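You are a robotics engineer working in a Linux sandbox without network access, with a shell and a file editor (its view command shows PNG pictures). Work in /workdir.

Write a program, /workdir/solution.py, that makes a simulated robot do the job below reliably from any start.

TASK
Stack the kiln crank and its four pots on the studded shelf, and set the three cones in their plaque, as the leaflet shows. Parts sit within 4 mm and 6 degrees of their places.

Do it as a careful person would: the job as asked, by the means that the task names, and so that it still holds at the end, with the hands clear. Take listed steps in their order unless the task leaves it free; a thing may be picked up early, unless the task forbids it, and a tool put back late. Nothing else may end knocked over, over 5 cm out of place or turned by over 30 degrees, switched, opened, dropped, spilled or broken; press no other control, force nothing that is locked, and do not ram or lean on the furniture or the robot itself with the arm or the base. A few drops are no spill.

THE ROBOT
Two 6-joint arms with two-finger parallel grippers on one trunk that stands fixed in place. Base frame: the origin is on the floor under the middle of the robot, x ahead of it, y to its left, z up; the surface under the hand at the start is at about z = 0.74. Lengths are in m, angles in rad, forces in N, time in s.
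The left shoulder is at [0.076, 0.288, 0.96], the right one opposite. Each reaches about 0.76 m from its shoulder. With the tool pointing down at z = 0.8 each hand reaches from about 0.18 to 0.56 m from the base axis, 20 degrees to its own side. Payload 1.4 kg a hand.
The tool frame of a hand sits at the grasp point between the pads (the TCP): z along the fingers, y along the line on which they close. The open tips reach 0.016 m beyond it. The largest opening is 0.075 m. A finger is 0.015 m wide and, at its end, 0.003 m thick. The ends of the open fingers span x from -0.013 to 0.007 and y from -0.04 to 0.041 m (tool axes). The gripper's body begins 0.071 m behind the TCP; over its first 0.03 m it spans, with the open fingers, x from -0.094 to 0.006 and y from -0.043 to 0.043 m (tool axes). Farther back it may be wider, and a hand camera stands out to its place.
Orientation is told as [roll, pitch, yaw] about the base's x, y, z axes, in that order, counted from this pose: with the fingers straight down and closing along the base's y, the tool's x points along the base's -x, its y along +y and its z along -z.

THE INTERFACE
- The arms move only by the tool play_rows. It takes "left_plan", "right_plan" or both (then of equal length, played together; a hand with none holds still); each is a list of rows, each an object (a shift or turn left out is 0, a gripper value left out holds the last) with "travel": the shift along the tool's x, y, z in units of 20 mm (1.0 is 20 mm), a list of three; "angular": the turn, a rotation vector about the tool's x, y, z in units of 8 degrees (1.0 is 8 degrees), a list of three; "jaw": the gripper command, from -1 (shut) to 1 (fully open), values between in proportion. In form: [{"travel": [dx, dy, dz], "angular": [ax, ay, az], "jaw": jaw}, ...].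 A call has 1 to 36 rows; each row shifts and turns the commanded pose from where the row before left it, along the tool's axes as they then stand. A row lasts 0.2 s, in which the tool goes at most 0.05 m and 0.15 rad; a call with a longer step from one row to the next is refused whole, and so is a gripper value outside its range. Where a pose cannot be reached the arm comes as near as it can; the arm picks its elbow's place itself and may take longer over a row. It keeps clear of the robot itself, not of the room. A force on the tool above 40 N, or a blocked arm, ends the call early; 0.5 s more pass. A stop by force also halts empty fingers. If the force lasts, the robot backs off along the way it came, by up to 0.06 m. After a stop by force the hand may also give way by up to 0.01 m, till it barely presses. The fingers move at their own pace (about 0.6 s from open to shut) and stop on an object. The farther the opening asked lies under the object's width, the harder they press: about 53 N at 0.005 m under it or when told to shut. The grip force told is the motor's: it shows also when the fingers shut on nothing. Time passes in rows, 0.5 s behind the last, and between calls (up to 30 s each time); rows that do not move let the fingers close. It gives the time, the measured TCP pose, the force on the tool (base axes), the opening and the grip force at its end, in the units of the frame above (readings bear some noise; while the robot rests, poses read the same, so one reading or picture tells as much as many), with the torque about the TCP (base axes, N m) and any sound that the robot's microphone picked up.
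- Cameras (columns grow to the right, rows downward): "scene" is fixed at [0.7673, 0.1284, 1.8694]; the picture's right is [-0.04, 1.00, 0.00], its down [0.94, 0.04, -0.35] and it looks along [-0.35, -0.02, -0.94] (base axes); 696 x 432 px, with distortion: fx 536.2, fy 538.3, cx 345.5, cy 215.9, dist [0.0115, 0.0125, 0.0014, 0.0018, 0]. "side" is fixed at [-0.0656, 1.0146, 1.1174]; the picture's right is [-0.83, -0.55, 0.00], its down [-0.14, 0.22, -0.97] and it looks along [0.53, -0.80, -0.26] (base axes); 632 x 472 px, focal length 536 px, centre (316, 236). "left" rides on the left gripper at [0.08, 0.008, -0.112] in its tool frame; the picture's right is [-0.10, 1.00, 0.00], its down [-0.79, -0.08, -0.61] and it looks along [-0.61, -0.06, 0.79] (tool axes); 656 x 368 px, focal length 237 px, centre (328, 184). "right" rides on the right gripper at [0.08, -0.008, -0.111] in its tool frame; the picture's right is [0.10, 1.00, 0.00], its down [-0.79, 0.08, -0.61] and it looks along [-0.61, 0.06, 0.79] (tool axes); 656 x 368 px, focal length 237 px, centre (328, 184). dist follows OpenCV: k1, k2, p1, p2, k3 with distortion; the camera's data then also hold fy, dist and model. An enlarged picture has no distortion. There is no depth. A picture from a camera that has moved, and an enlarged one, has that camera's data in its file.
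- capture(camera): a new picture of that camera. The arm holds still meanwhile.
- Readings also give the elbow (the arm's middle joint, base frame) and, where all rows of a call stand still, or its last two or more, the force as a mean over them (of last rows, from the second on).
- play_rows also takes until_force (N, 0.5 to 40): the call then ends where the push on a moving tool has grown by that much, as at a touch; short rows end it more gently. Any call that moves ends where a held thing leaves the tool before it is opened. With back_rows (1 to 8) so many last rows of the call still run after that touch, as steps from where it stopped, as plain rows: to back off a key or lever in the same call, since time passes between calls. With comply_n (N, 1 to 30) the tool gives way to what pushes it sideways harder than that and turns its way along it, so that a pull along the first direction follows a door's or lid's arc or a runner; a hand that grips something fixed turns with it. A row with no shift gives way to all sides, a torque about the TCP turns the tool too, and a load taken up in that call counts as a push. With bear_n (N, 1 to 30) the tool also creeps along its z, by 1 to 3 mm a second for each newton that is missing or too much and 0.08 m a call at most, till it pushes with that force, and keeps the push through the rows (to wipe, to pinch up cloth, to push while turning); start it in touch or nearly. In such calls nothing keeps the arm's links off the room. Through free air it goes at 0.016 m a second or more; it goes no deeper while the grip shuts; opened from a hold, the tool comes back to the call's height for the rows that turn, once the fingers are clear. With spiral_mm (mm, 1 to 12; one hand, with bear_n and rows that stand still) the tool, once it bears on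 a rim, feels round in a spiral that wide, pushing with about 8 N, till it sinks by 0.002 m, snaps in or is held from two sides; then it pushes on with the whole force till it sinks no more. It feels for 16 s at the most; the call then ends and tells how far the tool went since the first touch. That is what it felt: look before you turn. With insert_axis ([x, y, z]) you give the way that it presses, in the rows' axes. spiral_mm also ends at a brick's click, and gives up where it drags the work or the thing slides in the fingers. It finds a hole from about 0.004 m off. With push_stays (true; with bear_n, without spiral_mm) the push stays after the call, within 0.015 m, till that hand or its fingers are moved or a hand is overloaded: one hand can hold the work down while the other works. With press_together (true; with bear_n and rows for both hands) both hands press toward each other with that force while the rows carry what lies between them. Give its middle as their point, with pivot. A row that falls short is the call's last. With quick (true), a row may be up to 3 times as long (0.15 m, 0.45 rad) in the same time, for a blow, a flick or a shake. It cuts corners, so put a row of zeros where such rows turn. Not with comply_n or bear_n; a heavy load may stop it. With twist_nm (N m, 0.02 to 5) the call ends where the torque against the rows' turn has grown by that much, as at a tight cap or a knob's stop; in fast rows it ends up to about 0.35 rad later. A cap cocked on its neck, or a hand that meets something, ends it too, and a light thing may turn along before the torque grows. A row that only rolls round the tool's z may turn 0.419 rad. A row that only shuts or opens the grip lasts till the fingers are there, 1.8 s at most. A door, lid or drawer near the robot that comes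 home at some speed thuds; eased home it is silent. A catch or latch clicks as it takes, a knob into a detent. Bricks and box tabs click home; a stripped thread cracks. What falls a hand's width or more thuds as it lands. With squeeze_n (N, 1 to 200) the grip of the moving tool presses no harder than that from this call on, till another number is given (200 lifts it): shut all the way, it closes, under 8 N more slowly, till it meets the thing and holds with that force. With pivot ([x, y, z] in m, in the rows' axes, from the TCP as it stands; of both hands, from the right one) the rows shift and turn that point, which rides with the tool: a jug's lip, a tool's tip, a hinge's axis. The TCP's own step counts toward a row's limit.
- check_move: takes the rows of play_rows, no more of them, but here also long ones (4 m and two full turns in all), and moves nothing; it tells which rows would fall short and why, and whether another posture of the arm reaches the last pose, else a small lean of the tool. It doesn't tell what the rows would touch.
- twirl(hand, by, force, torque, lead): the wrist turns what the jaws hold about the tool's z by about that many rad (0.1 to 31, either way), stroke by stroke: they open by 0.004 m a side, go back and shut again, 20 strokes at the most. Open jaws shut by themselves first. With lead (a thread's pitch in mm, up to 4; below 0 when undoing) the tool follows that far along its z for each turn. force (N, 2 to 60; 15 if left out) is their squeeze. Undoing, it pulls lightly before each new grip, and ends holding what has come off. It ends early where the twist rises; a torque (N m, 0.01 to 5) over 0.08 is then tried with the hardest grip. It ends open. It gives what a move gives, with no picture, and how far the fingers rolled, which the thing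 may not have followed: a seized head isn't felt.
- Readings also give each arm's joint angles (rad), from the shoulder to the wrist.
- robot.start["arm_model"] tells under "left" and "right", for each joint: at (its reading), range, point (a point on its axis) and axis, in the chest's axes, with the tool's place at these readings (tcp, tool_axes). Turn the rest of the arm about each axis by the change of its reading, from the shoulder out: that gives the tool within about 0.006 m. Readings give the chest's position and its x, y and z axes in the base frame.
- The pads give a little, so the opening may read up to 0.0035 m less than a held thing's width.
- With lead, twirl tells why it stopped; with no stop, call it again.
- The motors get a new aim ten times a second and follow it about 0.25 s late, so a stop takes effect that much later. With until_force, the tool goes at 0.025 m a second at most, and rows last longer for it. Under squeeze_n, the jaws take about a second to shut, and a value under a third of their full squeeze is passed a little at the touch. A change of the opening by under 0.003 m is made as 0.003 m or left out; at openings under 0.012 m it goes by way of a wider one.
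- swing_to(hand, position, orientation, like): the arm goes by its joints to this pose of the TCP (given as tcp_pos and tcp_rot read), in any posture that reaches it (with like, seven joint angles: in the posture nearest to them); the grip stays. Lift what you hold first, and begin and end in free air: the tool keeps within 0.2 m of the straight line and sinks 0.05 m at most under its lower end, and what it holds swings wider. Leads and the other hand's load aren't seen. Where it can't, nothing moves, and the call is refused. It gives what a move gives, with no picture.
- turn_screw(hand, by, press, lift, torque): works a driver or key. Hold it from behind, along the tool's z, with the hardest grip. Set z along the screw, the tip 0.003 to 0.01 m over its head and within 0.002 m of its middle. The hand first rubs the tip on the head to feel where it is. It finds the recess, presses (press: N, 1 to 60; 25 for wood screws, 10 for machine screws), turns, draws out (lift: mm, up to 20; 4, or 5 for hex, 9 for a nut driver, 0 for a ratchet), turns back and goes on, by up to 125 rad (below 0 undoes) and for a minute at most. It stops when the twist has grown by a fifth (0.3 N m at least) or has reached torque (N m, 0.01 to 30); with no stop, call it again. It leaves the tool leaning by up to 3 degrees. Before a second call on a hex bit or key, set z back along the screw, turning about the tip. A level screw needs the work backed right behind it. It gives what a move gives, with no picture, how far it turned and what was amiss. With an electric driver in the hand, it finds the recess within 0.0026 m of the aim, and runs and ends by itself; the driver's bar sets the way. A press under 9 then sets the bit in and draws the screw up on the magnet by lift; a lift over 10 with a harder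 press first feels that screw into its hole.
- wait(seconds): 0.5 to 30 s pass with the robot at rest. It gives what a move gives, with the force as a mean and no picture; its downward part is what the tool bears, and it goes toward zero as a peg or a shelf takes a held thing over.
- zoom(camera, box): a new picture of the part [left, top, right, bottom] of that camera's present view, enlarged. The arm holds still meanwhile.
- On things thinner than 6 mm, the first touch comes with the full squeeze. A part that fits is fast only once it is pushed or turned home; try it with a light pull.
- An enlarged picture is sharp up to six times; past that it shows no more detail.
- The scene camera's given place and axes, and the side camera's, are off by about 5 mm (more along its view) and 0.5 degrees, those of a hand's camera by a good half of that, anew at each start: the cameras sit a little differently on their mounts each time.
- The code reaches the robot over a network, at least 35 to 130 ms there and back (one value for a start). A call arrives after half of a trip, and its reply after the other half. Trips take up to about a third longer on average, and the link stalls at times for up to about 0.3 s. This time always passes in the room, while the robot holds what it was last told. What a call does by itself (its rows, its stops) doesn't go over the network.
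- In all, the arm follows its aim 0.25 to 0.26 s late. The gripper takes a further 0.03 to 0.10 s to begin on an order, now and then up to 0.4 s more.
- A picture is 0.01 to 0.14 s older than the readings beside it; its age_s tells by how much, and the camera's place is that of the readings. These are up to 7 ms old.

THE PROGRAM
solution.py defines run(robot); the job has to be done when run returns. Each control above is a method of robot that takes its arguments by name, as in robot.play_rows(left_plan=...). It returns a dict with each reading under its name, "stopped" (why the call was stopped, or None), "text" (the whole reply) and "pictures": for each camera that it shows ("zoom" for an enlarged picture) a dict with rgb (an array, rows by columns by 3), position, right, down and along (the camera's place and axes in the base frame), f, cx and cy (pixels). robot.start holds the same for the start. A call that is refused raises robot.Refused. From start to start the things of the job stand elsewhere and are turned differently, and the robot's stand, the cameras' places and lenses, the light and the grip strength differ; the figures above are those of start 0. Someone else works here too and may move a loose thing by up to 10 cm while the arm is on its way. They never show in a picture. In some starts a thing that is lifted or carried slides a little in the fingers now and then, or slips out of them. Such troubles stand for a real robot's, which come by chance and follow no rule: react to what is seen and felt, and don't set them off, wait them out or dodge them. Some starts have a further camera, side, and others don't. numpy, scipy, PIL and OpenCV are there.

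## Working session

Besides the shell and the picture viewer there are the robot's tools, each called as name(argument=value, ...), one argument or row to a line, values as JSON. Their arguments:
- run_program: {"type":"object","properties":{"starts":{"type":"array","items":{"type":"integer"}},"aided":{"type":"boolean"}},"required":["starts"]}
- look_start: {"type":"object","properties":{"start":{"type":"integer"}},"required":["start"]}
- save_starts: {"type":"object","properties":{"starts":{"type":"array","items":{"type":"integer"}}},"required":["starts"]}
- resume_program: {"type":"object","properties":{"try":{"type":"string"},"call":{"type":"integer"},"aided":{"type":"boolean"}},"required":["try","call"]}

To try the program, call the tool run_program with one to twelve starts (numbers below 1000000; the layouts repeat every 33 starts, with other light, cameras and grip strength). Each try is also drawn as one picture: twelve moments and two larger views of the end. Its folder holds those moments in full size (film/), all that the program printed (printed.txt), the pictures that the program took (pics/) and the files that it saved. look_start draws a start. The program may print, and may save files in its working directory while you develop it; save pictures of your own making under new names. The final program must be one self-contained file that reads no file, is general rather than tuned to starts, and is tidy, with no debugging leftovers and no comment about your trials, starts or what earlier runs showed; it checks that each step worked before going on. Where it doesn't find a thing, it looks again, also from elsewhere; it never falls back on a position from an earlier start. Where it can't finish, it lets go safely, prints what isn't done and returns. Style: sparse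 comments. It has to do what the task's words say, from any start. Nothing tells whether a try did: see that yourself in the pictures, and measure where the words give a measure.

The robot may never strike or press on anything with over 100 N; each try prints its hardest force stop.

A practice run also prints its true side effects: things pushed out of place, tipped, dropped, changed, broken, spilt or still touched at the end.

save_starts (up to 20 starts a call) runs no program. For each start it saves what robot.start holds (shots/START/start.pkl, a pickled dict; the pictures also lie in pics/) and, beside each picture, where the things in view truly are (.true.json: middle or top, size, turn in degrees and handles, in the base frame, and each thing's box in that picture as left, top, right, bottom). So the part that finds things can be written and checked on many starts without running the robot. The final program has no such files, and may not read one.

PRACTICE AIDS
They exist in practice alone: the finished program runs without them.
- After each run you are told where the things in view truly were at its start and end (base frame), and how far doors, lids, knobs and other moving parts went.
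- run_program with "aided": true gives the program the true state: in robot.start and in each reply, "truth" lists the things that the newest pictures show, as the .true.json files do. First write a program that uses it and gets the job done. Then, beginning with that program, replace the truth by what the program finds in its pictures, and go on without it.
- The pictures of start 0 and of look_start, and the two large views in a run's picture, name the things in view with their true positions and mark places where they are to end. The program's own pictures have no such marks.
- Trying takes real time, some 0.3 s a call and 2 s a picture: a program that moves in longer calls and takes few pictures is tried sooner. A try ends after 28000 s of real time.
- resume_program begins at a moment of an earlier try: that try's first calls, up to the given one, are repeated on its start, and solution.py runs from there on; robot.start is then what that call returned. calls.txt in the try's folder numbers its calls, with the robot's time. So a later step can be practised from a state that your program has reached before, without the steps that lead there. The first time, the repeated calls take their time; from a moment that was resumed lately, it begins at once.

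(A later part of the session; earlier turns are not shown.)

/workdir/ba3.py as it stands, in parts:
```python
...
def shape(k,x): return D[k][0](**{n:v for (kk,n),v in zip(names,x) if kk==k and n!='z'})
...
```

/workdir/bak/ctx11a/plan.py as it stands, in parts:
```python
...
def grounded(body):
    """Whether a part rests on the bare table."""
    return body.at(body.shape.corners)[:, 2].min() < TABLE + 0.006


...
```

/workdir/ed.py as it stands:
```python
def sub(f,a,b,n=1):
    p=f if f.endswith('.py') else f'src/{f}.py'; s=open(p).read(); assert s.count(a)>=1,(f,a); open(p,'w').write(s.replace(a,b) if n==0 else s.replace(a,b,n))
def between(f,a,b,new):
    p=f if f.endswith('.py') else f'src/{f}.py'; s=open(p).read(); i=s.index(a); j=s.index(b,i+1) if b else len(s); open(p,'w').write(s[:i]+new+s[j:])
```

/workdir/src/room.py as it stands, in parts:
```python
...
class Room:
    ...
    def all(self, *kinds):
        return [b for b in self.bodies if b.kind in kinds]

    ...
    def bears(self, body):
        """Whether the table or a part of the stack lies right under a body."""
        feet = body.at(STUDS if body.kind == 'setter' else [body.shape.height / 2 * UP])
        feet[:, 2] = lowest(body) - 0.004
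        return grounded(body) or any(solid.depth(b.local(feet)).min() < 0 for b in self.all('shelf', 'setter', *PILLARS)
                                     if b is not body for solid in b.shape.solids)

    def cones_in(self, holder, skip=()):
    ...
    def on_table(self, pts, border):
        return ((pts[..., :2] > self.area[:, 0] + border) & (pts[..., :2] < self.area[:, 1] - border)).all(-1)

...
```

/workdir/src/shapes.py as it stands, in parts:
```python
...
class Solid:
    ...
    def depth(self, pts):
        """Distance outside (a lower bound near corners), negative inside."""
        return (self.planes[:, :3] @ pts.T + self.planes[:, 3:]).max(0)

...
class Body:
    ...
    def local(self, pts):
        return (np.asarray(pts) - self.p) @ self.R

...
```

```bash
cd /workdir && python - <<'E'
from ed import *
sub('room',"""        return grounded(body) or any(solid.depth(b.local(feet)).min() < 0 for b in self.all('shelf', 'setter', *PILLARS)
                                     if b is not body for solid in b.shape.solids)
""","""        if grounded(body):
            return self.on_table(feet.mean(0), 0.008)
        bases = [b for b in self.all('shelf', 'setter', *PILLARS) if b is not body]
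        return any(solid.depth(b.local(feet)).min() < 0 for b in bases for solid in b.shape.solids)
""")
E
grep -n "bears" src/*.py; grep -h "survey\|begun" runs/028_start28/out.txt; mkdir -p bak/ctx12a && cp -r src bak/ctx12a/; cat src/plan.py
```

```text
src/arm.py:223:        """How far the joints give under the weight that the hand bears."""
src/room.py:55:    def bears(self, body):
src/sight.py:149:        return sorted((f for f in found if room.bears(f[1])), key=lambda f: -f[0])
src/sight.py:152:        """Adds the missing bodies that a view shows, at a guess or anywhere, if an enlarged picture bears them out."""
src/sight.py:156:            likely = [b.copy() for b in guesses if b.kind == kind and self.room.bears(b) and not clashes(b, others)]
[8] survey 26s [ 332. -390.] {} vs truth 16/16 shift [ 1.8 -0.6] turn -0.2 rms 0.7 max 1.6
[25] begun 97s {} vs truth 16/16 shift [ 1.9 -0.5] turn -0.2 rms 0.9 max 2.1
from room import *

WIDTHS = {'blue': 0.0535, 'pink': 0.0555, 'green': 0.0555, 'yellow': 0.0555, 'tall': 0.0246, 'short': 0.0246,
          'setter': 0.022, 'plaque': 0.03, **dict.fromkeys(CONES, 0.0095)}
SQUEEZES = {'setter': 45, 'plaque': 50, **dict.fromkeys(POTS + PILLARS, 30), **dict.fromkeys(CONES, 20)}
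TILTS = np.radians([-40, -30, -20, -10, 0, 10, 20, 28, 35, 41, 46, 50, 54, 59, 65])
REGRASP, RISE = 2.5, 0.032
FLAT, OVER = rx(math.pi / 2), rx(math.pi)
TIPS = np.array([[0.006, 0, 0.0163], [-0.007, 0, 0.0155], [-0.013, 0, 0.01]])


class Grasp:
    """The tool's pose in a part's frame, with the pad's point put on the part's point.

    A hand that leans sideways to take a part rights it between the pads, so it gives it without that lean."""

    def __init__(self, kind, point, yaw, tilt, floor, cost=0.0, pad=(-0.002, 0, 0.004), width=None, room=0.018, lean=0.0):
        R, self.point = tool_rot(yaw, tilt), np.array(point, float)
        p = self.point - R @ pad
        p[2] = max(p[2], floor - (TIPS @ R[2]).min())
        turn = exp(lean * rz(yaw)[:, 0])
        self.poses = [(self.point + turn @ (p - self.point) + 0.018 * abs(lean) * UP, turn @ R), (p, R)]
        self.width, self.squeeze = width or WIDTHS[kind], SQUEEZES[kind]
        self.openings = [min(self.width + room, OPEN), self.width + 0.009]
        self.cost = cost + 0.6 * min((tilt - 0.2) ** 2, 1) + 15 * abs(lean)

    def as_held(self, load):
        """This grasp as the part truly lies in the hand."""
        grasp = copy.copy(self)
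        grasp.poses = [(-load[0] @ load[1], load[1].T)] * 2
        return grasp


def grasps_for(kind):
    out = []
    for t in TILTS:
        if kind in POTS:
            z = {'blue': 0.038, 'yellow': 0.0235}.get(kind, 0.017)
            out += [Grasp(kind, (0, 0, z), 0, t, 0.005, cost, room=room) for room, cost in ((0.02, 0), (0.011, 0.8))]
        elif kind in PILLARS:
            body = barrel(kind)
            out += [Grasp(kind, (0, 0, body - 0.014), 0, t, 0.005, cost, room=room) for room, cost in ((0.02, 0), (0.011, 0.8))]
            out.append(Grasp(kind, (0, 0, body + 0.009), 0, t, body + 0.002, 2.5, (-0.001, 0, 0.009), 0.0108))
        elif kind == 'setter':
            out += [Grasp(kind, (0, 0.044, 0.006), yaw, t, 0.002, cost, (-0.002, 0, 0.011))
                    for yaw, cost in ((-math.pi / 2, 0), (math.pi / 2, 0.2))]
            out.append(Grasp(kind, (0, RING, 0.006), -math.pi / 2, t, 0.002, 4, (-0.002, 0, 0.011), 0.0306))
        elif kind == 'plaque':
            out += [Grasp(kind, (x, 0, 0.009), yaw, t, 0.0035, 2500 * x * x, (-0.002, 0, 0.009), room=0.013, lean=lean)
                    for yaw in (0, math.pi) for x in (-0.028, -0.014, 0, 0.014, 0.028) for lean in (0, -0.22, 0.22)]
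        else:
            out += [Grasp(kind, (0, -0.0015, z), yaw, t, 0.016, cost, room=0.012)
                    for yaw in (0, math.pi) for z, cost in ((0.032, 0), (0.042, 0.4))]
    return out


def fallen_grasps_for(kind):
    """Grasps from all sides for a round part, near the fingers' ends."""
    levels = {'tall': (0.03, 0.056), 'short': (0.018, 0.029), 'blue': (0.02, 0.038), 'yellow': (0.0235,)}.get(kind, (0.015,))
    tilts = np.radians([30, 38, 45, 52, 59, 66, 78, 90, 102, 114, 122, 130, 138, 146, 160, 175])
    return [Grasp(kind, (0, 0, z), 0, side * t, -1, cost, (-0.001, 0, 0.0095), room=room) for z in levels for t in tilts
            for side in (1, -1) for room, cost in ((0.02, 0), (0.011, 0.8))]


GRASPS = {kind: grasps_for(kind) for kind in WIDTHS}
FALLEN_GRASPS = {kind: fallen_grasps_for(kind) for kind in POTS + PILLARS}


def levelled(body):
    """The nearest way for a part to rest on a level: upright, lying or upside down."""
    if body.lean < FALLEN:
        return rz(body.yaw)
    return rz(math.atan2(body.R[0, 2], -body.R[1, 2])) @ FLAT if body.lean < math.pi - FALLEN else OVER


def spins_of(body):
    """Turns about a part's own axis that leave it looking the same."""
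    return np.arange(0, 2 * math.pi - 0.01, PERIODS.get(body.kind, math.pi / 12))


class Stance:
    """One arm's pose at a part that stands somewhere, for one grasp."""

    def __init__(self, arm, body, grasp, spin, p, R, cost):
        self.arm, self.body, self.grasp, self.spin, self.p, self.R, self.cost = arm, body, grasp, spin, p, R, cost

    def tool_at(self, body):
        return body.at(self.p), body.R @ self.R


def strain(q):
    """How awkward postures are."""
    tight = np.maximum(0.3 - np.minimum(q - LOW, HIGH - q), 0) / 0.2
    straight = np.maximum(0.9 - q[..., 2] + BEND, 0) / 0.4
    return (tight ** 2).sum(-1) + straight ** 2 + straight ** 6 + 0.5 * q[..., 4] ** 2 + 0.12 * q[..., 5] ** 2


def stances(room, arm, body, grasps, rise, skip, giving=False, spare=1.0):
    """For each grasp the best stance at a part, from which the hand can also rise that far."""
    if not grasps:
        return {}
    spins, heights = spins_of(body), np.linspace(0, rise, 2 + int(rise / 0.025))
    which, spin = (a.ravel() for a in np.meshgrid(np.arange(len(grasps)), spins))
    places, axes = (np.array([g.poses[giving][k] for g in grasps])[which] for k in (0, 1))
    places, axes = (rz(spin) @ places[..., None])[..., 0], rz(spin) @ axes
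    p, R = body.at(places), body.R @ axes
    q = arm.rough_joints(p + heights[:, None, None] * UP, R)
    left = np.flatnonzero(within(q, 0.02 + 0.03 * spare).all(0) & (np.abs(R[:, 2, 1]) < 0.55))
    cost, crowding, widths = strain(q).max(0), np.zeros(len(p)), np.array([g.openings[giving] for g in grasps])[which]
    for level in q:
        if len(left) == 0:
            return {}
        balls = arm.balls(level[left], widths[left])[1]
        gaps = np.vstack([room.gaps(balls, skip), own_gap(arm.hand, balls)])
        crowding[left] = np.maximum(crowding[left], ((np.maximum(0.012 - gaps, 0) / 0.006) ** 2).sum(0))
        left = left[(gaps.min(0) > 0.0012 * spare) & ((balls[..., 2] - balls[..., 3]).min(1) > TABLE)]
        left = left[np.argsort((cost + crowding)[left])]
        left = left[np.tril(which[left] == which[left, None]).sum(1) <= 5]
    return {grasps[which[k]]: Stance(arm, body, grasps[which[k]], spin[k], places[k], axes[k], cost[k] + crowding[k])
            for k in left[::-1]}


class Move:
    """One carry of a part by one arm."""

    def __init__(self, take, give):
        self.body, self.take, self.give, self.goal = take.body, take, give, give.body
        self.cost, self.origin, self.setbacks = take.cost + give.cost + take.grasp.cost, take.body.copy(), 0


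def cheapest(options):
    return min(filter(None, options), key=lambda o: o.cost, default=None)


def best_move(takes, gives):
    return cheapest(Move(takes[g], gives[g]) for g in takes if g in gives)


def rise_for(body):
    """How far a part is lifted before it is carried off."""
    return 0.03 if body.kind in ('setter', 'plaque') else 0.04


def free_spots(room, body, toward, R):
    """Clear places on the table for a part that is turned like this, the handiest first, each in several turns."""
    if body.kind in CONES:
        return [body.copy(p, rack.R) for rack in room.all('rack') for p in room.free_sockets(rack, [body])]
    corners = body.shape.corners @ R.T
    middle = body.shape.height / 2 * R[:, 2] * [1, 1, 0] + corners[:, 2].min() * UP
    radius = np.hypot(*(corners - middle)[:, :2].T).max()
    period = PERIODS.get(body.kind, 0.1) if R[2, 2] > 0.9 else 2 * math.pi
    turns = sorted(wrap(np.arange(0, period - 0.01, math.pi / 4)), key=abs)
    spots = lifted(spots_in(room.area, 0.0125), TABLE)
    spots = spots[room.on_table(spots, radius + 0.018)]
    rim = np.vstack([np.zeros(2), polygon(radius, 10), polygon(radius / 2, 5)])
    spare = np.zeros(len(spots))
    for extra in (0.012, 0.024, 0.036):
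        balls = np.dstack([spots[:, None] + lifted(rim, 0.008), np.full((len(spots), len(rim)), extra)])
        spare += room.gaps(balls, [body]).min(0) > 0
    chosen = []
    for k in np.argsort(toward(spots) - 0.03 * spare):
        if spare[k] and len(chosen) < 14 and all(np.linalg.norm(spots[k] - c) > 0.035 for c in chosen):
            chosen.append(spots[k])
    return [body.copy(p - rz(turn) @ middle, rz(turn) @ R) for p in chosen for turn in turns]


def awkward(*arms, reach=0.35):
    """A measure of how far spots lie from the arms' easiest reach."""
    return lambda spots: np.max([np.abs(cdist(spots[:, :2], [arm_root(a.hand)[:2]])[:, 0] - reach) for a in arms], 0)


def plan_aside(room, arms, body):
    """The next carry that brings a part to stand on the table; a fallen one may first be laid down another way."""
    fallen = body.lean > FALLEN
    grasps, ends = (FALLEN_GRASPS if fallen else GRASPS).get(body.kind), {arm: {} for arm in arms}
    takes = {arm: stances(room, arm, body, grasps, rise_for(body), [body]) for arm in arms}
    if not any(takes.values()):
        return None
    for arm in arms:
        for spot in free_spots(room, body, awkward(arm, reach=0.4), np.eye(3)):
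            for grasp, give in stances(room, arm, spot, grasps if fallen else list(takes[arm]), 0.04, [body], True).items():
                ends[arm][grasp] = cheapest([ends[arm].get(grasp), give])
    best = cheapest(best_move(takes[arm], ends[arm]) for arm in arms)
    total = best.cost if best else np.inf
    for arm in (a for a in arms if fallen and takes[a]):
        for spot in free_spots(room, body, awkward(arm), FLAT):
            if total < 2 * REGRASP + 2:
                return best
            put = best_move(takes[arm], stances(room, arm, spot, list(takes[arm]), 0.04, [body], True))
            again = put and cheapest(best_move(stances(room, a, spot, list(ends[a]), 0.04, [body]), ends[a]) for a in arms)
            if again and put.cost + again.cost + 2 * REGRASP < total:
                best, total = put, put.cost + again.cost + 2 * REGRASP
    return best


def plan_move(room, arms, bodies, goal, shunned, placed):
    """The next carry that brings one of these like parts to a goal: straight there, or to a spot on the table."""
    kind = bodies[0].kind
    there = [b for b in bodies if np.linalg.norm(b.p - goal.p) < 0.03]
    gives = {a: stances(room, a, goal, GRASPS[kind], RISE, there, True) for a in arms}
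    takes = {(b, a): stances(room, a, b, GRASPS[kind], rise_for(b), [b]) for b in there or bodies for a in arms}
    for (b, a), take in takes.items():
        for grasp, stance in take.items():
            stance.cost += sum(0.7 * (b is s.body) + 0.5 * (a is s.arm) + 1.5 * (grasp is s.grasp) for s in shunned)
    best = cheapest(best_move(take, gives[a]) for (_, a), take in takes.items())
    ends = {a: min(s.cost + s.grasp.cost for s in give.values()) for a, give in gives.items() if give}
    starts = {key: min(s.cost + s.grasp.cost for s in take.values()) for key, take in takes.items() if take}
    if not ends or not starts:
        return best
    last = min(ends, key=ends.get)
    body, first = min(starts, key=lambda key: starts[key] + 0.3 * (key[1] is not last))
    toll = REGRASP * (1 + placed.count(body))
    least, total = starts[body, first] + ends[last] + toll, best.cost if best else np.inf
    for spot in free_spots(room, body, awkward(first, last), rz(body.yaw)) if least < total else ():
        again = best_move(stances(room, last, spot, list(gives[last]), 0.04, [body]), gives[last])
        if again and starts[body, first] + again.cost + toll < total:
            take = takes[body, first]
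            put = best_move(take, stances(room, first, spot, list(take), 0.04, [body], True))
            if put and put.cost + again.cost + toll < total:
                best, total = put, put.cost + again.cost + toll
        if total < least + 1.0:
            break
    return best
```

run_program(
  starts=[25,29,30,31,32,6,14,16],
  aided=true,
)

```text
start 25: the program ran to its end; ended at 1190 s after 758 calls; force stops 0; side effects: none; picture: runs/030_start25/film.png
truly, at the start (base frame, m): studded kiln shelf middle [0.453, 0.162, 0.752], turned -89.0 degrees; blue sake cup middle [0.582, -0.335, 0.768], turned 171.0 degrees; tall crank pillar middle [0.393, -0.305, 0.785], turned 85.0 degrees; tall crank pillar middle [0.319, -0.189, 0.785], turned 68.0 degrees; tall crank pillar middle [0.379, -0.235, 0.785], turned 0.0 degrees; three-armed setter middle [0.354, 0.369, 0.746], turned 5.0 degrees; pink ramekin middle [0.39, -0.158, 0.755], turned -97.0 degrees; short crank pillar middle [0.435, -0.058, 0.77], turned -1.0 degrees; short crank pillar middle [0.312, -0.131, 0.77], turned -101.0 degrees; short crank pillar middle [0.562, 0.024, 0.77], turned 169.0 degrees; three-armed setter middle [0.527, 0.373, 0.746], turned -88.0 degrees; green ramekin middle [0.527, -0.21, 0.755], turned -135.0 degrees; short crank pillar middle [0.255, -0.199, 0.77], turned 148.0 degrees; short crank pillar middle [0.267, -0.074, 0.77], turned -42.0 degrees; short crank pillar middle [0.286, 0.151, 0.77], turned 95.0 degrees; three-armed setter middle [0.423, 0.564, 0.746], turned -165.0 degrees
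truly, at the end (base frame, m): studded kiln shelf middle [0.453, 0.162, 0.752], turned -89.0 degrees; blue sake cup middle [0.474, 0.161, 0.784], turned -143.0 degrees; tall crank pillar middle [0.439, 0.099, 0.801], turned 130.0 degrees; tall crank pillar middle [0.546, 0.164, 0.801], turned 114.0 degrees; tall crank pillar middle [0.438, 0.224, 0.801], turned 31.0 degrees; three-armed setter middle [0.493, 0.162, 0.832], turned -89.0 degrees; pink ramekin middle [0.475, 0.161, 0.853], turned -96.0 degrees; short crank pillar middle [0.44, 0.099, 0.92], turned -15.0 degrees; short crank pillar middle [0.439, 0.099, 0.868], turned -69.0 degrees; short crank pillar middle [0.438, 0.225, 0.92], turned 155.0 degrees; three-armed setter middle [0.494, 0.162, 0.936], turned -89.0 degrees; green ramekin middle [0.475, 0.162, 0.905], turned -104.0 degrees; short crank pillar middle [0.547, 0.163, 0.92], turned -151.0 degrees; short crank pillar middle [0.547, 0.164, 0.868], turned 4.0 degrees; short crank pillar middle [0.439, 0.224, 0.868], turned 112.0 degrees; three-armed setter middle [0.465, 0.146, 0.884], turned 151.0 degrees
Setback: the left arm was stopped: dev drop
Setback: the yellow has shifted
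Done.

start 29: the program ran to its end; ended at 2413 s after 1112 calls; force stops 0; side effects: crank pillar broken; picture: runs/030_start29/film.png
truly, at the start (base frame, m): studded kiln shelf middle [0.48, 0.209, 0.752], turned -89.0 degrees; blue sake cup middle [0.276, -0.202, 0.768], turned -180.0 degrees; tall crank pillar middle [0.545, -0.006, 0.785], turned -169.0 degrees; tall crank pillar middle [0.431, -0.117, 0.785], turned -127.0 degrees; tall crank pillar middle [0.379, -0.07, 0.785], turned 41.0 degrees; three-armed setter middle [0.348, 0.404, 0.746], turned 179.0 degrees; pink ramekin middle [0.515, -0.157, 0.755], turned -157.0 degrees; short crank pillar middle [0.282, -0.042, 0.77], turned -157.0 degrees; short crank pillar middle [0.43, -0.067, 0.77], turned 66.0 degrees; short crank pillar middle [0.275, -0.126, 0.77], turned 61.0 degrees; three-armed setter middle [0.532, 0.434, 0.746], turned -90.0 degrees; green ramekin middle [0.407, -0.284, 0.755], turned -109.0 degrees; short crank pillar middle [0.429, 0.029, 0.77], turned 91.0 degrees; short crank pillar middle [0.428, -0.203, 0.77], turned -135.0 degrees; short crank pillar middle [0.503, -0.061, 0.77], turned 157.0 degrees; three-armed setter middle [0.463, 0.624, 0.746], turned -156.0 degrees
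truly, at the end (base frame, m): studded kiln shelf middle [0.48, 0.209, 0.752], turned -89.0 degrees; blue sake cup middle [0.503, 0.209, 0.784], turned -133.0 degrees; tall crank pillar middle [0.574, 0.211, 0.801], turned -158.0 degrees; tall crank pillar middle [0.465, 0.272, 0.801], turned 125.0 degrees; tall crank pillar middle [0.467, 0.146, 0.801], turned 93.0 degrees; three-armed setter middle [0.58, 0.124, 0.776], turned 145.0 degrees; pink ramekin middle [0.504, 0.209, 0.853], turned -132.0 degrees; short crank pillar middle [0.574, 0.212, 0.868], turned -96.0 degrees; short crank pillar middle [0.467, 0.146, 0.868], turned 113.0 degrees; short crank pillar middle [0.652, 0.17, 0.756], turned 125.0 degrees; three-armed setter middle [0.493, 0.194, 0.832], turned 151.0 degrees; green ramekin middle [0.504, 0.209, 0.905], turned -63.0 degrees; short crank pillar middle [26.299, 10.67, -60.0], turned 179.0 degrees; short crank pillar middle [0.575, 0.212, 0.92], turned 35.0 degrees; short crank pillar middle [0.464, 0.272, 0.868], turned -156.0 degrees; three-armed setter middle [0.493, 0.193, 0.884], turned 151.0 degrees
Setback: the left arm was stopped: dev drop
Setback: the tall is not where it was
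Setback: the left camera does not show what was expected
Setback: the short is not where it was
Setback: the short is not where it was
Setback: the short is not where it was
Setback: the short is not where it was
Setback: the short is not where it was
Setback: the short is not where it was
Setback: the short is not where it was
Setback: the short is not where it was
Setback: the setter is not where it was
Setback: no arm can bring a short part to its place
Setback: no arm can bring a short part to its place
Setback: no arm can bring a short part to its place
dev abort

start 30: the program ran to its end; ended at 1127 s after 664 calls; force stops 0; side effects: none; picture: runs/030_start30/film.png
truly, at the start (base frame, m): studded kiln shelf middle [0.54, 0.157, 0.752], turned -88.0 degrees; blue sake cup middle [0.562, -0.312, 0.768], turned 143.0 degrees; tall crank pillar middle [0.506, -0.181, 0.785], turned 156.0 degrees; tall crank pillar middle [0.469, -0.07, 0.785], turned 90.0 degrees; tall crank pillar middle [0.633, -0.268, 0.785], turned 95.0 degrees; three-armed setter middle [0.387, 0.362, 0.746], turned -95.0 degrees; pink ramekin middle [0.585, 0.002, 0.755], turned -76.0 degrees; short crank pillar middle [0.649, -0.009, 0.77], turned -179.0 degrees; short crank pillar middle [0.452, -0.251, 0.77], turned -100.0 degrees; short crank pillar middle [0.574, -0.066, 0.77], turned -136.0 degrees; three-armed setter middle [0.595, 0.357, 0.746], turned -90.0 degrees; green ramekin middle [0.586, -0.167, 0.755], turned 73.0 degrees; short crank pillar middle [0.456, -0.187, 0.77], turned -168.0 degrees; short crank pillar middle [0.525, -0.101, 0.77], turned -93.0 degrees; short crank pillar middle [0.345, 0.095, 0.77], turned -3.0 degrees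; three-armed setter middle [0.517, 0.557, 0.746], turned -80.0 degrees
truly, at the end (base frame, m): studded kiln shelf middle [0.54, 0.157, 0.752], turned -88.0 degrees; blue sake cup middle [0.562, 0.159, 0.784], turned -155.0 degrees; tall crank pillar middle [0.529, 0.094, 0.801], turned -166.0 degrees; tall crank pillar middle [0.634, 0.16, 0.801], turned 122.0 degrees; tall crank pillar middle [0.524, 0.218, 0.801], turned 127.0 degrees; three-armed setter middle [0.553, 0.141, 0.884], turned 152.0 degrees; pink ramekin middle [0.564, 0.158, 0.853], turned -59.0 degrees; short crank pillar middle [0.528, 0.094, 0.92], turned -163.0 degrees; short crank pillar middle [0.529, 0.094, 0.868], turned 0.0 degrees; short crank pillar middle [0.524, 0.219, 0.868], turned -104.0 degrees; three-armed setter middle [0.617, 0.355, 0.746], turned -88.0 degrees; green ramekin middle [0.563, 0.158, 0.905], turned 119.0 degrees; short crank pillar middle [0.634, 0.16, 0.868], turned -92.0 degrees; short crank pillar middle [0.634, 0.16, 0.92], turned -61.0 degrees; short crank pillar middle [0.409, 0.079, 0.753], turned 4.0 degrees; three-armed setter middle [0.554, 0.142, 0.832], turned 152.0 degrees
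Setback: the tall has slid in the fingers
Setback: the left arm was stopped: dev drop
Setback: the short is not where it was
Setback: the short is not where it was
Setback: the short is not where it was
Setback: the left arm was stopped: stopped in row 7 (left hand): the held thing left the tool; the commanded pose is now the measured one
Setback: no arm can bring a short part to its place
Setback: no arm can bring a short part to its place
Setback: no arm can bring a short part to its place
Setback: no arm can bring a short part to its place
Setback: no arm can bring a short part to its place
Setback: no arm can bring a short part to its place
Setback: no arm can bring a short part to its place
Setback: no arm can bring a short part to its place
Setback: no arm can bring a short part to its place
dev abort

start 31: the program ran to its end; ended at 1230 s after 735 calls; force stops 0; side effects: none; picture: runs/030_start31/film.png
truly, at the start (base frame, m): studded kiln shelf middle [0.477, 0.16, 0.752], turned -92.0 degrees; blue sake cup middle [0.565, -0.196, 0.768], turned -62.0 degrees; tall crank pillar middle [0.537, -0.325, 0.785], turned -158.0 degrees; tall crank pillar middle [0.411, -0.338, 0.785], turned 34.0 degrees; tall crank pillar middle [0.48, 0.025, 0.785], turned -170.0 degrees; three-armed setter middle [0.337, 0.424, 0.746], turned 93.0 degrees; pink ramekin middle [0.424, -0.159, 0.755], turned -1.0 degrees; short crank pillar middle [0.269, -0.048, 0.77], turned 40.0 degrees; short crank pillar middle [0.368, -0.271, 0.77], turned 120.0 degrees; short crank pillar middle [0.288, 0.016, 0.77], turned 5.0 degrees; three-armed setter middle [0.504, 0.393, 0.746], turned -90.0 degrees; green ramekin middle [0.446, -0.245, 0.755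], turned -121.0 degrees; short crank pillar middle [0.498, -0.093, 0.77], turned 6.0 degrees; short crank pillar middle [0.536, -0.018, 0.77], turned -52.0 degrees; short crank pillar middle [0.436, -0.022, 0.77], turned -66.0 degrees; three-armed setter middle [0.355, 0.638, 0.746], turned 45.0 degrees
truly, at the end (base frame, m): studded kiln shelf middle [0.477, 0.16, 0.752], turned -92.0 degrees; blue sake cup middle [0.499, 0.161, 0.784], turned -34.0 degrees; tall crank pillar middle [0.459, 0.098, 0.801], turned -116.0 degrees; tall crank pillar middle [0.464, 0.223, 0.801], turned 77.0 degrees; tall crank pillar middle [0.571, 0.157, 0.801], turned -157.0 degrees; three-armed setter middle [0.491, 0.175, 0.832], turned 28.0 degrees; pink ramekin middle [0.499, 0.159, 0.853], turned 57.0 degrees; short crank pillar middle [0.464, 0.223, 0.868], turned 68.0 degrees; short crank pillar middle [0.461, 0.098, 0.92], turned -170.0 degrees; short crank pillar middle [0.46, 0.098, 0.868], turned 47.0 degrees; three-armed setter middle [0.517, 0.158, 0.936], turned -91.0 degrees; green ramekin middle [0.5, 0.158, 0.905], turned -168.0 degrees; short crank pillar middle [0.571, 0.157, 0.92], turned 35.0 degrees; short crank pillar middle [0.571, 0.157, 0.868], turned -39.0 degrees; short crank pillar middle [0.465, 0.223, 0.92], turned -53.0 degrees; three-armed setter middle [0.517, 0.158, 0.884], turned -92.0 degrees
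Setback: the left arm was stopped: dev drop
Setback: the rack is not where it was
Setback: the right arm was stopped: dev drop
Done.

start 32: the program ran to its end; ended at 385 s after 189 calls; force stops 0; side effects: none; picture: runs/030_start32/film.png
truly, at the start (base frame, m): studded kiln shelf middle [0.586, 0.101, 0.752], turned -91.0 degrees; blue sake cup middle [0.336, -0.302, 0.768], turned -29.0 degrees; tall crank pillar middle [0.43, -0.155, 0.785], turned 47.0 degrees; tall crank pillar middle [0.479, -0.289, 0.785], turned -106.0 degrees; tall crank pillar middle [0.678, -0.07, 0.785], turned 48.0 degrees; three-armed setter middle [0.425, 0.305, 0.746], turned -87.0 degrees; pink ramekin middle [0.617, -0.176, 0.755], turned 61.0 degrees; short crank pillar middle [0.368, 0.149, 0.77], turned 134.0 degrees; short crank pillar middle [0.562, -0.386, 0.77], turned 57.0 degrees; short crank pillar middle [0.532, -0.051, 0.77], turned -16.0 degrees; three-armed setter middle [0.592, 0.311, 0.746], turned -83.0 degrees; green ramekin middle [0.654, -0.317, 0.755], turned 166.0 degrees; short crank pillar middle [0.393, 0.051, 0.77], turned -23.0 degrees; short crank pillar middle [0.55, -0.245, 0.77], turned -93.0 degrees; short crank pillar middle [0.437, -0.208, 0.77], turned 90.0 degrees; three-armed setter middle [0.468, 0.512, 0.746], turned -163.0 degrees
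truly, at the end (base frame, m): studded kiln shelf middle [0.586, 0.101, 0.752], turned -91.0 degrees; blue sake cup middle [0.61, 0.101, 0.784], turned 16.0 degrees; tall crank pillar middle [0.681, 0.1, 0.801], turned 89.0 degrees; tall crank pillar middle [0.573, 0.165, 0.801], turned -60.0 degrees; tall crank pillar middle [0.556, -0.049, 0.752], turned 27.0 degrees; three-armed setter middle [0.425, 0.305, 0.746], turned -87.0 degrees; pink ramekin middle [0.617, -0.176, 0.755], turned 61.0 degrees; short crank pillar middle [0.368, 0.149, 0.77], turned 134.0 degrees; short crank pillar middle [0.562, -0.386, 0.77], turned 57.0 degrees; short crank pillar middle [0.53, -0.053, 0.77], turned -16.0 degrees; three-armed setter middle [0.592, 0.311, 0.746], turned -83.0 degrees; green ramekin middle [0.654, -0.317, 0.755], turned 166.0 degrees; short crank pillar middle [0.393, 0.051, 0.77], turned -23.0 degrees; short crank pillar middle [0.55, -0.245, 0.77], turned -93.0 degrees; short crank pillar middle [0.437, -0.208, 0.77], turned 90.0 degrees; three-armed setter middle [0.468, 0.512, 0.746], turned -163.0 degrees
Setback: the right arm was stopped: dev drop
Setback: the tall is not where it was
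Setback: the tall is not where it was
Setback: the tall has shifted
Setback: no arm can bring a tall part to its place
Setback: no arm can bring a tall part to its place
Setback: no arm can bring a tall part to its place
Setback: no arm can bring a tall part to its place
Setback: no arm can bring a tall part to its place
Setback: no arm can bring a tall part to its place
Setback: no arm can bring a tall part to its place
Not done: the tall part is not in its place, nor what follows it in the leaflet.

start 6: the program ran to its end; ended at 1044 s after 640 calls; force stops 0; side effects: none; picture: runs/030_start6/film.png
truly, at the start (base frame, m): studded kiln shelf middle [0.578, 0.09, 0.752], turned 3.0 degrees; blue sake cup middle [0.667, -0.352, 0.768], turned -110.0 degrees; tall crank pillar middle [0.665, -0.206, 0.785], turned 74.0 degrees; tall crank pillar middle [0.614, -0.153, 0.785], turned -44.0 degrees; tall crank pillar middle [0.535, -0.231, 0.785], turned -127.0 degrees; three-armed setter middle [0.461, 0.314, 0.746], turned -88.0 degrees; pink ramekin middle [0.406, -0.298, 0.755], turned -83.0 degrees; short crank pillar middle [0.371, -0.222, 0.77], turned -51.0 degrees; short crank pillar middle [0.532, -0.16, 0.77], turned 45.0 degrees; short crank pillar middle [0.487, -0.387, 0.77], turned 149.0 degrees; three-armed setter middle [0.655, 0.305, 0.746], turned -86.0 degrees; green ramekin middle [0.581, -0.378, 0.755], turned -82.0 degrees; short crank pillar middle [0.438, 0.011, 0.77], turned -4.0 degrees; short crank pillar middle [0.52, -0.109, 0.77], turned -169.0 degrees; short crank pillar middle [0.614, -0.069, 0.77], turned 131.0 degrees; three-armed setter middle [0.632, 0.494, 0.746], turned -98.0 degrees
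truly, at the end (base frame, m): studded kiln shelf middle [0.578, 0.09, 0.752], turned 3.0 degrees; blue sake cup middle [0.578, 0.113, 0.784], turned -47.0 degrees; tall crank pillar middle [0.641, 0.078, 0.801], turned 92.0 degrees; tall crank pillar middle [0.516, 0.072, 0.801], turned -26.0 degrees; tall crank pillar middle [0.574, 0.184, 0.801], turned -78.0 degrees; three-armed setter middle [0.593, 0.103, 0.832], turned -118.0 degrees; pink ramekin middle [0.577, 0.113, 0.853], turned -64.0 degrees; short crank pillar middle [0.642, 0.078, 0.868], turned -18.0 degrees; short crank pillar middle [0.575, 0.185, 0.92], turned 92.0 degrees; short crank pillar middle [0.516, 0.073, 0.868], turned -148.0 degrees; three-armed setter middle [0.595, 0.103, 0.884], turned -118.0 degrees; green ramekin middle [0.58, 0.113, 0.905], turned -34.0 degrees; short crank pillar middle [0.575, 0.184, 0.868], turned 44.0 degrees; short crank pillar middle [0.642, 0.078, 0.92], turned -152.0 degrees; short crank pillar middle [0.517, 0.073, 0.92], turned 150.0 degrees; three-armed setter middle [0.594, 0.104, 0.936], turned -117.0 degrees
Setback: the plaque has shifted
Setback: the plaque has shifted
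Setback: the plaque has shifted
Setback: the plaque has shifted
Setback: the plaque has shifted
Setback: the plaque has shifted
Setback: the left arm was stopped: dev drop
Setback: no arm can bring a plaque part to its place
Setback: no arm can bring a plaque part to its place
Setback: no arm can bring a plaque part to its place
Setback: no arm can bring a plaque part to its place
Not done: the plaque part is not in its place, nor what follows it in the leaflet.

start 14: the program ran to its end; ended at 915 s after 563 calls; force stops 0; side effects: none; picture: runs/030_start14/film.png
truly, at the start (base frame, m): studded kiln shelf middle [0.527, 0.206, 0.752], turned -88.0 degrees; blue sake cup middle [0.529, -0.151, 0.768], turned 69.0 degrees; tall crank pillar middle [0.481, 0.063, 0.785], turned 166.0 degrees; tall crank pillar middle [0.618, -0.029, 0.785], turned -123.0 degrees; tall crank pillar middle [0.556, -0.05, 0.785], turned -118.0 degrees; three-armed setter middle [0.384, 0.407, 0.746], turned 88.0 degrees; pink ramekin middle [0.456, -0.271, 0.755], turned -180.0 degrees; short crank pillar middle [0.59, 0.05, 0.77], turned 165.0 degrees; short crank pillar middle [0.438, -0.209, 0.77], turned -115.0 degrees; short crank pillar middle [0.349, 0.001, 0.77], turned -45.0 degrees; three-armed setter middle [0.562, 0.406, 0.746], turned -87.0 degrees; green ramekin middle [0.539, -0.268, 0.755], turned 136.0 degrees; short crank pillar middle [0.358, 0.103, 0.77], turned -36.0 degrees; short crank pillar middle [0.319, 0.054, 0.77], turned 56.0 degrees; short crank pillar middle [0.493, -0.025, 0.77], turned 54.0 degrees; three-armed setter middle [0.409, 0.613, 0.746], turned 179.0 degrees
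truly, at the end (base frame, m): studded kiln shelf middle [0.527, 0.206, 0.752], turned -88.0 degrees; blue sake cup middle [0.55, 0.206, 0.784], turned 70.0 degrees; tall crank pillar middle [0.621, 0.209, 0.801], turned -177.0 degrees; tall crank pillar middle [0.511, 0.269, 0.801], turned -96.0 degrees; tall crank pillar middle [0.515, 0.144, 0.801], turned -87.0 degrees; three-armed setter middle [0.539, 0.222, 0.832], turned 32.0 degrees; pink ramekin middle [0.55, 0.207, 0.853], turned -117.0 degrees; short crank pillar middle [0.621, 0.209, 0.92], turned 166.0 degrees; short crank pillar middle [0.514, 0.143, 0.92], turned -83.0 degrees; short crank pillar middle [0.515, 0.144, 0.868], turned -44.0 degrees; three-armed setter middle [0.567, 0.208, 0.884], turned -87.0 degrees; green ramekin middle [0.549, 0.206, 0.905], turned -161.0 degrees; short crank pillar middle [0.621, 0.21, 0.868], turned -20.0 degrees; short crank pillar middle [0.511, 0.268, 0.868], turned 88.0 degrees; short crank pillar middle [0.365, 0.12, 0.753], turned 3.0 degrees; three-armed setter middle [0.409, 0.613, 0.746], turned 179.0 degrees
Setback: the left arm was stopped: dev drop
Setback: the tall is not where it was
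Setback: the left arm was stopped: dev drop
Setback: no arm can bring a short part to its place
Setback: no arm can bring a short part to its place
Setback: no arm can bring a short part to its place
Setback: no arm can bring a short part to its place
Setback: no arm can bring a short part to its place
Setback: no arm can bring a short part to its place
Setback: no arm can bring a short part to its place
Setback: no arm can bring a short part to its place
Setback: no arm can bring a short part to its place
Setback: no arm can bring a short part to its place
Not done: the short part is not in its place, nor what follows it in the leaflet.

start 16: the program ran to its end; ended at 1307 s after 872 calls; force stops 0; side effects: none; picture: runs/030_start16/film.png
truly, at the start (base frame, m): studded kiln shelf middle [0.539, 0.159, 0.752], turned -86.0 degrees; blue sake cup middle [0.592, -0.324, 0.768], turned -123.0 degrees; tall crank pillar middle [0.527, 0.021, 0.785], turned 6.0 degrees; tall crank pillar middle [0.305, -0.072, 0.785], turned 27.0 degrees; tall crank pillar middle [0.473, -0.138, 0.785], turned 172.0 degrees; three-armed setter middle [0.412, 0.365, 0.746], turned -89.0 degrees; pink ramekin middle [0.445, -0.324, 0.755], turned -88.0 degrees; short crank pillar middle [0.568, -0.059, 0.77], turned 37.0 degrees; short crank pillar middle [0.474, -0.072, 0.77], turned 68.0 degrees; short crank pillar middle [0.379, -0.298, 0.77], turned 119.0 degrees; three-armed setter middle [0.568, 0.363, 0.746], turned -92.0 degrees; green ramekin middle [0.457, -0.215, 0.755], turned 21.0 degrees; short crank pillar middle [0.608, -0.119, 0.77], turned -34.0 degrees; short crank pillar middle [0.327, -0.259, 0.77], turned -175.0 degrees;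 short crank pillar middle [0.334, 0.081, 0.77], turned 103.0 degrees; three-armed setter middle [0.428, 0.565, 0.746], turned 154.0 degrees
truly, at the end (base frame, m): studded kiln shelf middle [0.539, 0.159, 0.752], turned -86.0 degrees; blue sake cup middle [0.56, 0.161, 0.784], turned -104.0 degrees; tall crank pillar middle [0.633, 0.166, 0.801], turned 25.0 degrees; tall crank pillar middle [0.53, 0.096, 0.801], turned 61.0 degrees; tall crank pillar middle [0.52, 0.221, 0.801], turned -124.0 degrees; three-armed setter middle [0.579, 0.162, 0.936], turned -86.0 degrees; pink ramekin middle [0.563, 0.16, 0.853], turned -99.0 degrees; short crank pillar middle [0.521, 0.22, 0.868], turned 56.0 degrees; short crank pillar middle [0.633, 0.166, 0.868], turned 117.0 degrees; short crank pillar middle [0.521, 0.22, 0.92], turned -131.0 degrees; three-armed setter middle [0.579, 0.162, 0.884], turned -86.0 degrees; green ramekin middle [0.562, 0.162, 0.905], turned 70.0 degrees; short crank pillar middle [0.531, 0.096, 0.92], turned -15.0 degrees; short crank pillar middle [0.53, 0.097, 0.868], turned -148.0 degrees; short crank pillar middle [0.633, 0.166, 0.92], turned 151.0 degrees; three-armed setter middle [0.551, 0.175, 0.832], turned 34.0 degrees
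Setback: the left arm was stopped: dev drop
Setback: the short is not where it was
Setback: the left arm was stopped: dev drop
Done.
```

```bash
cd /workdir && cat sm.sh && ./sm.sh 030_start29 | cut -c1-200 | head -120
```

```text
#!/bin/bash
# sm.sh RUN [from to]: summary of a run's log
awk -v a=${2:-0} -v b=${3:-99999} '{n=substr($1,2,length($1)-2)+0; if(n>=a&&n<=b) print}' /workdir/runs/$1/out.txt | grep -E "${4:-PICK|DROP|PLACED|INSPECTED|TROUBLE|LOST|FOUND|LEAP|FLIPPED|REPLY|FAILED|SUSPECT|took|begun|survey|Error}" | sed 's/droop \[[^]]*\]//; s/  */ /g; s/\[ /[/g' | cut -c1-170
[8] survey 26s [222. -344.] {} vs truth 16/16 shift [-7.5 -4.9] turn -0.3 rms 0.8 max 1.7
[26] begun 88s {} vs truth 16/16 shift [-7.4 -4.9] turn -0.3 rms 0.9 max 1.8
[26] PICK blue left [269.3 -209. 740. ] -> [493.6 205.6 756. ] tilt 28 pt [0. 0. 38.] cost 0.0+0.0
[54] PLACED blue [1. 0.1 0. ] vs shelf [0.2 0.9 16. ] yaw 0.0 t=140
[54] PICK tall left [538.5 -10.2 740. ] -> [565.7 207.8 756. ] tilt 35 pt [0. 0. 56.] cost 0.0+0.0
[87] PLACED tall [0.4 0.2 0. ] vs shelf [0.2 72.4 16. ] yaw -0.0 t=180
[87] PICK tall left [371.7 -75.5 740. ] -> [459.6 142.8 756. ] tilt 20 pt [0. 0. 56.] cost 0.0+0.0
[114] PLACED tall [-0. -0.1 0. ] vs shelf [62.2 -36.2 16. ] yaw 0.0 t=224
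[114] PICK tall left [424.5 -122.4 740. ] -> [456.4 267.2 756. ] tilt 28 pt [0. 0. 56.] cost 0.0+0.0
[129] DROP tall [380.9 -72.2 845. ]
[130] REPLY None ['heard:thud']
[131] TROUBLE the left arm was stopped: dev drop
[132] LOST tall [381.4 -72.7 846.5]
[143] FOUND tall [379.9 -71.6 740. ] lean 0
[143] PICK tall left [379.9 -71.6 740. ] -> [456.1 267.1 756. ] tilt 20 pt [0. 0. 56.] cost 0.5+0.0
[148] look l [-0.3 -0.2 -0.1 -0.4 0.5 0.5] 0.64/2030 tall [0. 0. 0. 0. 0. 0.] 0.05/491 SUSPECT [('tall', '0.05/491')] 4s
[148] TROUBLE the tall is not where it was
[151] look l [0.1 0.4 -0.1 0.2 0.7 0.6] 0.76/706 SUSPECT [('tall', '0.04/94')] 1s
[151] LOST tall [379.9 -71.6 740. ]
[160] FOUND tall [345.4 -50.2 752.4] lean 90
[160] PICK tall left [345.4 -50.2 752.4] -> [259.5 606. 740. ] tilt 59 pt [0. 0. 56.] cost 1.4+0.5
[191] PLACED tall [-0.5 0.7 0. ] vs shelf [-407.2 -224.4 0. ] yaw -0.0 t=338
[191] PICK tall left [259. 606.7 740. ] -> [456.3 266.8 756. ] tilt 10 pt [0. 0. 56.] cost 1.0+0.0
[220] PLACED tall [0.3 0.4 0. ] vs shelf [-62.1 -35.7 16. ] yaw 0.0 t=377
[220] PICK setter left [505.2 430.5 740. ] -> [493.9 206.1 826. ] tilt 0 pt [0. 44. 6.] cost 1.1+0.1
[251] PLACED setter [-0.9 0.4 0. ] vs shelf [-0.2 -0.6 86. ] yaw -0.5 t=421
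[254] INSPECTED blue [0.1 0.8 16. ] in 3
[254] PICK pink left [508.3 -162.1 740. ] -> [493.4 206.1 838. ] tilt 46 pt [0. 0. 17.] cost 1.6+1.4
[280] PLACED pink [3.4 -0.1 0. ] vs shelf [0.2 3. 98. ] yaw -0.0 t=459
[287] INSPECTED pink AMISS [-1.1 3.4 98. ] in 7
[287] PICK pink left [497.1 206.6 838. ] -> [493.6 205.6 838. ] tilt 28 pt [0. 0. 17.] cost 1.9+1.4
[316] PLACED pink [0. 0.3 0. ] vs shelf [0.1 -0.1 98. ] yaw -0.0 t=517
[316] PICK short left [267.7 -131.9 740. ] -> [565.7 208.1 838. ] tilt 35 pt [0. 0. 26.] cost 1.0+0.0
[346] PLACED short [-0.3 1. 0. ] vs shelf [-0.9 71.9 98. ] yaw -0.0 t=557
[346] PICK short right [421.8 -208.2 740. ] -> [459.4 142.7 838. ] tilt 46 pt [0. 0. 26.] cost 0.0+0.1
[379] PLACED short [0.2 1. 0. ] vs shelf [60.6 -35.3 98. ] yaw -0.0 t=605
[379] PICK short left [421.5 24.2 740. ] -> [456.1 267.3 838. ] tilt 10 pt [0. 0. 26.] cost 1.0+0.1
[410] PLACED short [0. 0.7 0. ] vs shelf [-62.6 -35.6 98. ] yaw 0.0 t=660
[410] PICK setter left [338.9 417.5 740. ] -> [493.6 206.4 878. ] tilt 28 pt [0. 44. 6.] cost 1.0+0.0
[436] REPLY None ['heard:thud']
[438] LEAP pink [4.5 -1.4 0. ] [0. 0. 0.] 0.32->0.93/21
[439] look FAILED left
[441] look FAILED left
[441] TROUBLE the left camera does not show what was expected
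[444] look l [0.3 -0.1 0.2 -0. 0.2 -0. ] 0.30/160 SUSPECT [('setter', '0.18/99')] 2s
[451] LOST setter [494.7 207.8 878. ]
[452] FOUND setter [440.5 633.1 752. ] lean 0
[456] look l [-0.3 0.4 -0.2 -0.3 1.9 1.5] 0.63/2725 pink [-0. -1.2 0. 0. 0. 0. ] 0.78/616 SUSPECT [('short', '0.15/182'), ('short', '0.09/93'), ('short', '0.04/226')] 6s
[459] look l [-0.2 0.2 0.7 -0.5 -0.6 2.1] 0.66/2289 pink [-0.2 0.2 0. 0. 0. 0. ] 0.89/552 SUSPECT [('short', '0.03/140'), ('short', '0.08/120'), ('short', '0.13/171')] 5s
[459] INSPECTED pink AMISS [2.2 4.4 98. ] in 7
[459] PICK pink left [498. 203.8 838. ] -> [493.8 205.9 838. ] tilt 10 pt [0. 0. 17.] cost 2.9+1.4
[463] look l [-0.2 0. 0.3 0.3 -0.3 -0.3] 0.66/2051 pink [-0.2 0.1 0. 0. 0. 0. ] 0.82/722 SUSPECT [('short', '0.04/148'), ('short', '0.11/107'), ('short', '0.15/179')] 7s
[463] TROUBLE the short is not where it was
[466] LEAP short [-9.9 -9.4 0. ] [0. 0. 0.] 0.06->0.54/85
[466] LEAP short [-11.7 11. 0. ] [0. 0. 0.] 0.15->0.50/94
[466] look l [0. -0. 0.4 -0.7 -0.1 -0.1] 0.70/808 SUSPECT [('short', '0.53/85'), ('short', '0.15/63'), ('short', '0.52/93')] 5s
[473] LOST short [565.6 209. 838. ]
[474] FOUND short [514.3 67.1 752.4] lean 90
[476] look l [-0.3 0.2 -0.2 -0.2 0.6 0.7] 0.77/1229 SUSPECT [('short', '0.18/80'), ('short', '0.04/42')] 4s
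[476] LOST short [446.1 258.4 838. ]
[476] LOST short [447.6 154.7 838. ]
[477] FOUND short [504.3 -76.7 752.4] lean 90
[482] FOUND short [273. -53. 752.4] lean 90
[482] PICK short right [514.5 67.1 752.4] -> [400.8 -110.3 752.1] tilt 90 pt [0. 0. 29.] cost 6.7+0.1
[501] look r [-0.3 0.9 0.3 0.2 -1.5 1.5] 0.67/1657 short [1.1 -1.3 0.9 -7.3 -7.7 -2.1] 0.68/391 SUSPECT [('short', '0.08/217')] 5s
[504] look r [-0. -0.2 -0.3 -0.3 -0.3 -0.9] 0.69/1465 short [1. -1.3 0.9 -7.8 -8.1 -2.1] 0.66/410 SUSPECT [('short', '0.05/126')] 4s
[504] TROUBLE the short is not where it was
[507] look r [0.3 -1.1 0.4 -0.8 -0.1 -0.9] 0.71/660 short [0.7 -1.1 1.4 -1.3 -1.7 -0.6] 0.84/99 SUSPECT [('short', '0.08/51')] 2s
[515] LOST short [506.2 -74.4 752.4]
[518] look l [-0.3 0.1 0. 0.5 0.2 0.4] 0.78/563 SUSPECT [('short', '0.12/23')] 1s
[520] look l [-0.5 -0. -0.4 0.4 1. -1.5] 0.84/837 SUSPECT [('short', '0.03/37')] 2s
[523] look l [-0.5 0. 0.1 2.6 1.1 -1. ] 0.83/1249 SUSPECT [('short', '0.04/63')] 2s
[523] LOST short [271.7 -52.6 752.4]
[524] FOUND short [569.2 245.2 850.4] lean 90
[528] look l [0.2 -0.4 0.2 0.7 -1. -0.2] 0.58/668 SUSPECT [('setter', '0.22/238')] 1s
[529] FOUND short [424.1 -75.3 752.4] lean 90
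[531] look FAILED left
[533] look l [-0.1 0. 0.6 0.9 0.2 -0.5] 0.61/304 SUSPECT [('setter', '0.38/178')] 1s
[533] LOST setter [437.5 628.6 752. ]
[544] look r [-0.4 0.2 -0.6 0.1 0.3 1. ] 0.62/1107 short [1.1 -1.3 0.9 -7.6 -8. -2.2] 0.74/376 SUSPECT [('short', '0.02/254')] 5s
[547] look r [0.3 0.1 0.1 0.1 -0.3 -0.3] 0.62/1204 short [1.1 -1.3 0.8 -8.5 -8.9 -2.3] 0.68/403 SUSPECT [('short', '0.03/262')] 4s
[547] TROUBLE the short is not where it was
[550] look r [0.1 -0.4 0.6 -0.2 -0. 0.5] 0.70/606 short [0.7 -1.1 1.5 -1.5 -2. -0.5] 0.84/98 SUSPECT [('short', '0.04/80')] 2s
[550] LOST short [424.1 -75.3 752.4]
[551] FOUND short [448. -178.3 752.4] lean 90
[560] FOUND setter [440.7 633.5 752. ] lean 0
[563] look l [0.1 0.1 0.1 1.1 0.4 0. ] 0.77/1623 SUSPECT [('short', '0.40/53'), ('short', '0.02/65')] 2s
[565] look l [-0.1 -0.2 0.1 0.8 -0.4 -0.6] 0.80/1574 SUSPECT [('short', '0.51/59'), ('short', '0.02/56')] 2s
[565] LOST short [447.9 -178.9 752.4]
[567] look l [0.4 -0.7 -0.5 0.6 0.3 -0.4] 0.65/870 SUSPECT [('short', '0.09/125')] 2s
[567] LOST short [569. 245.4 850.4]
[576] FOUND short [273.4 -52.5 752.4] lean 90
[581] FOUND short [497.1 -67.4 752.4] lean 90
[586] look r [0.7 -0.3 -0.2 0.2 -1.2 -0.7] 0.69/1181 short [0.7 -1.5 0.9 -13.2 -6.5 0.9] 0.70/378 SUSPECT [('short', '0.02/120')] 4s
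[586] TROUBLE the short is not where it was
[589] look r [0. 0.4 0.4 0. 0.3 0.5] 0.77/459 short [0.7 -1.1 1.3 -5.3 -3.2 -0.7] 0.82/96 SUSPECT [('short', '0.05/41')] 2s
[597] LOST short [497.4 -67.9 752.4]
[600] look l [-0.1 0.1 -0.1 0.4 -0.1 0.1] 0.77/550 SUSPECT [('short', '0.06/19')] 1s
[602] look l [0.1 0.3 0.2 0.3 0.4 -0.2] 0.84/842 SUSPECT [('short', '0.06/34')] 2s
[604] look l [-0.3 0. 0.2 0.9 0.9 -0.8] 0.83/1252 SUSPECT [('short', '0.02/63')] 2s
[604] LOST short [272.6 -52.5 752.4]
[609] FOUND short [426.8 -86.1 752.4] lean 90
[610] FOUND short [499.1 -73.9 752.4] lean 90
[615] look r [0.3 -0.5 -0. 0.2 -0.4 -0.1] 0.58/1006 short [0.6 -1.6 0.8 -12.4 -6.3 -2.9] 0.72/371 SUSPECT [('short', '0.03/76'), ('short', '0.01/149')] 5s
[615] TROUBLE the short is not where it was
[618] look r [0.1 -0.4 0.3 -0.2 -0. 0.2] 0.62/504 short [0.3 -1.2 1.5 -4.2 -2.4 -1.5] 0.84/97 SUSPECT [('short', '0.04/57'), ('short', '0.01/64')] 2s
[626] LOST short [499.2 -73.2 752.4]
[626] LOST short [425.9 -85.4 752.4]
[637] FOUND short [502.3 -74. 752.4] lean 90
[646] FOUND short [274.5 -52.1 752.4] lean 90
[651] look r [0.6 0. -0.3 -0.1 -0.9 -0.3] 0.72/1148 short [0.7 -1.4 1. -14.4 -7. 0.5] 0.72/380 SUSPECT [('short', '0.05/84')] 3s
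[651] TROUBLE the short is not where it was
[654] look r [0.3 -0.2 0.2 -0.3 0.1 -0.1] 0.75/468 short [0.7 -1.1 1.3 -6.4 -3.7 -0.7] 0.82/96 SUSPECT [('short', '0.04/45')] 2s
[662] LOST short [504.1 -71.6 752.4]
[665] look l [-0.6 0.7 -0.5 1. 0.6 0.9] 0.79/546 SUSPECT [('short', '0.19/17')] 1s
[667] look l [-0. 0.3 0. 0.2 0.5 -0.4] 0.84/832 SUSPECT [('short', '0.14/28')] 1s
[669] look l [0.4 -0.1 0.4 0.1 -0.3 0.3] 0.83/1234 SUSPECT [('short', '0.04/54')] 2s
[669] LOST short [275.7 -52.5 752.4]
[675] FOUND short [499.6 -78.3 752.4] lean 90
[676] FOUND short [425.5 -85.9 752.4] lean 90
```

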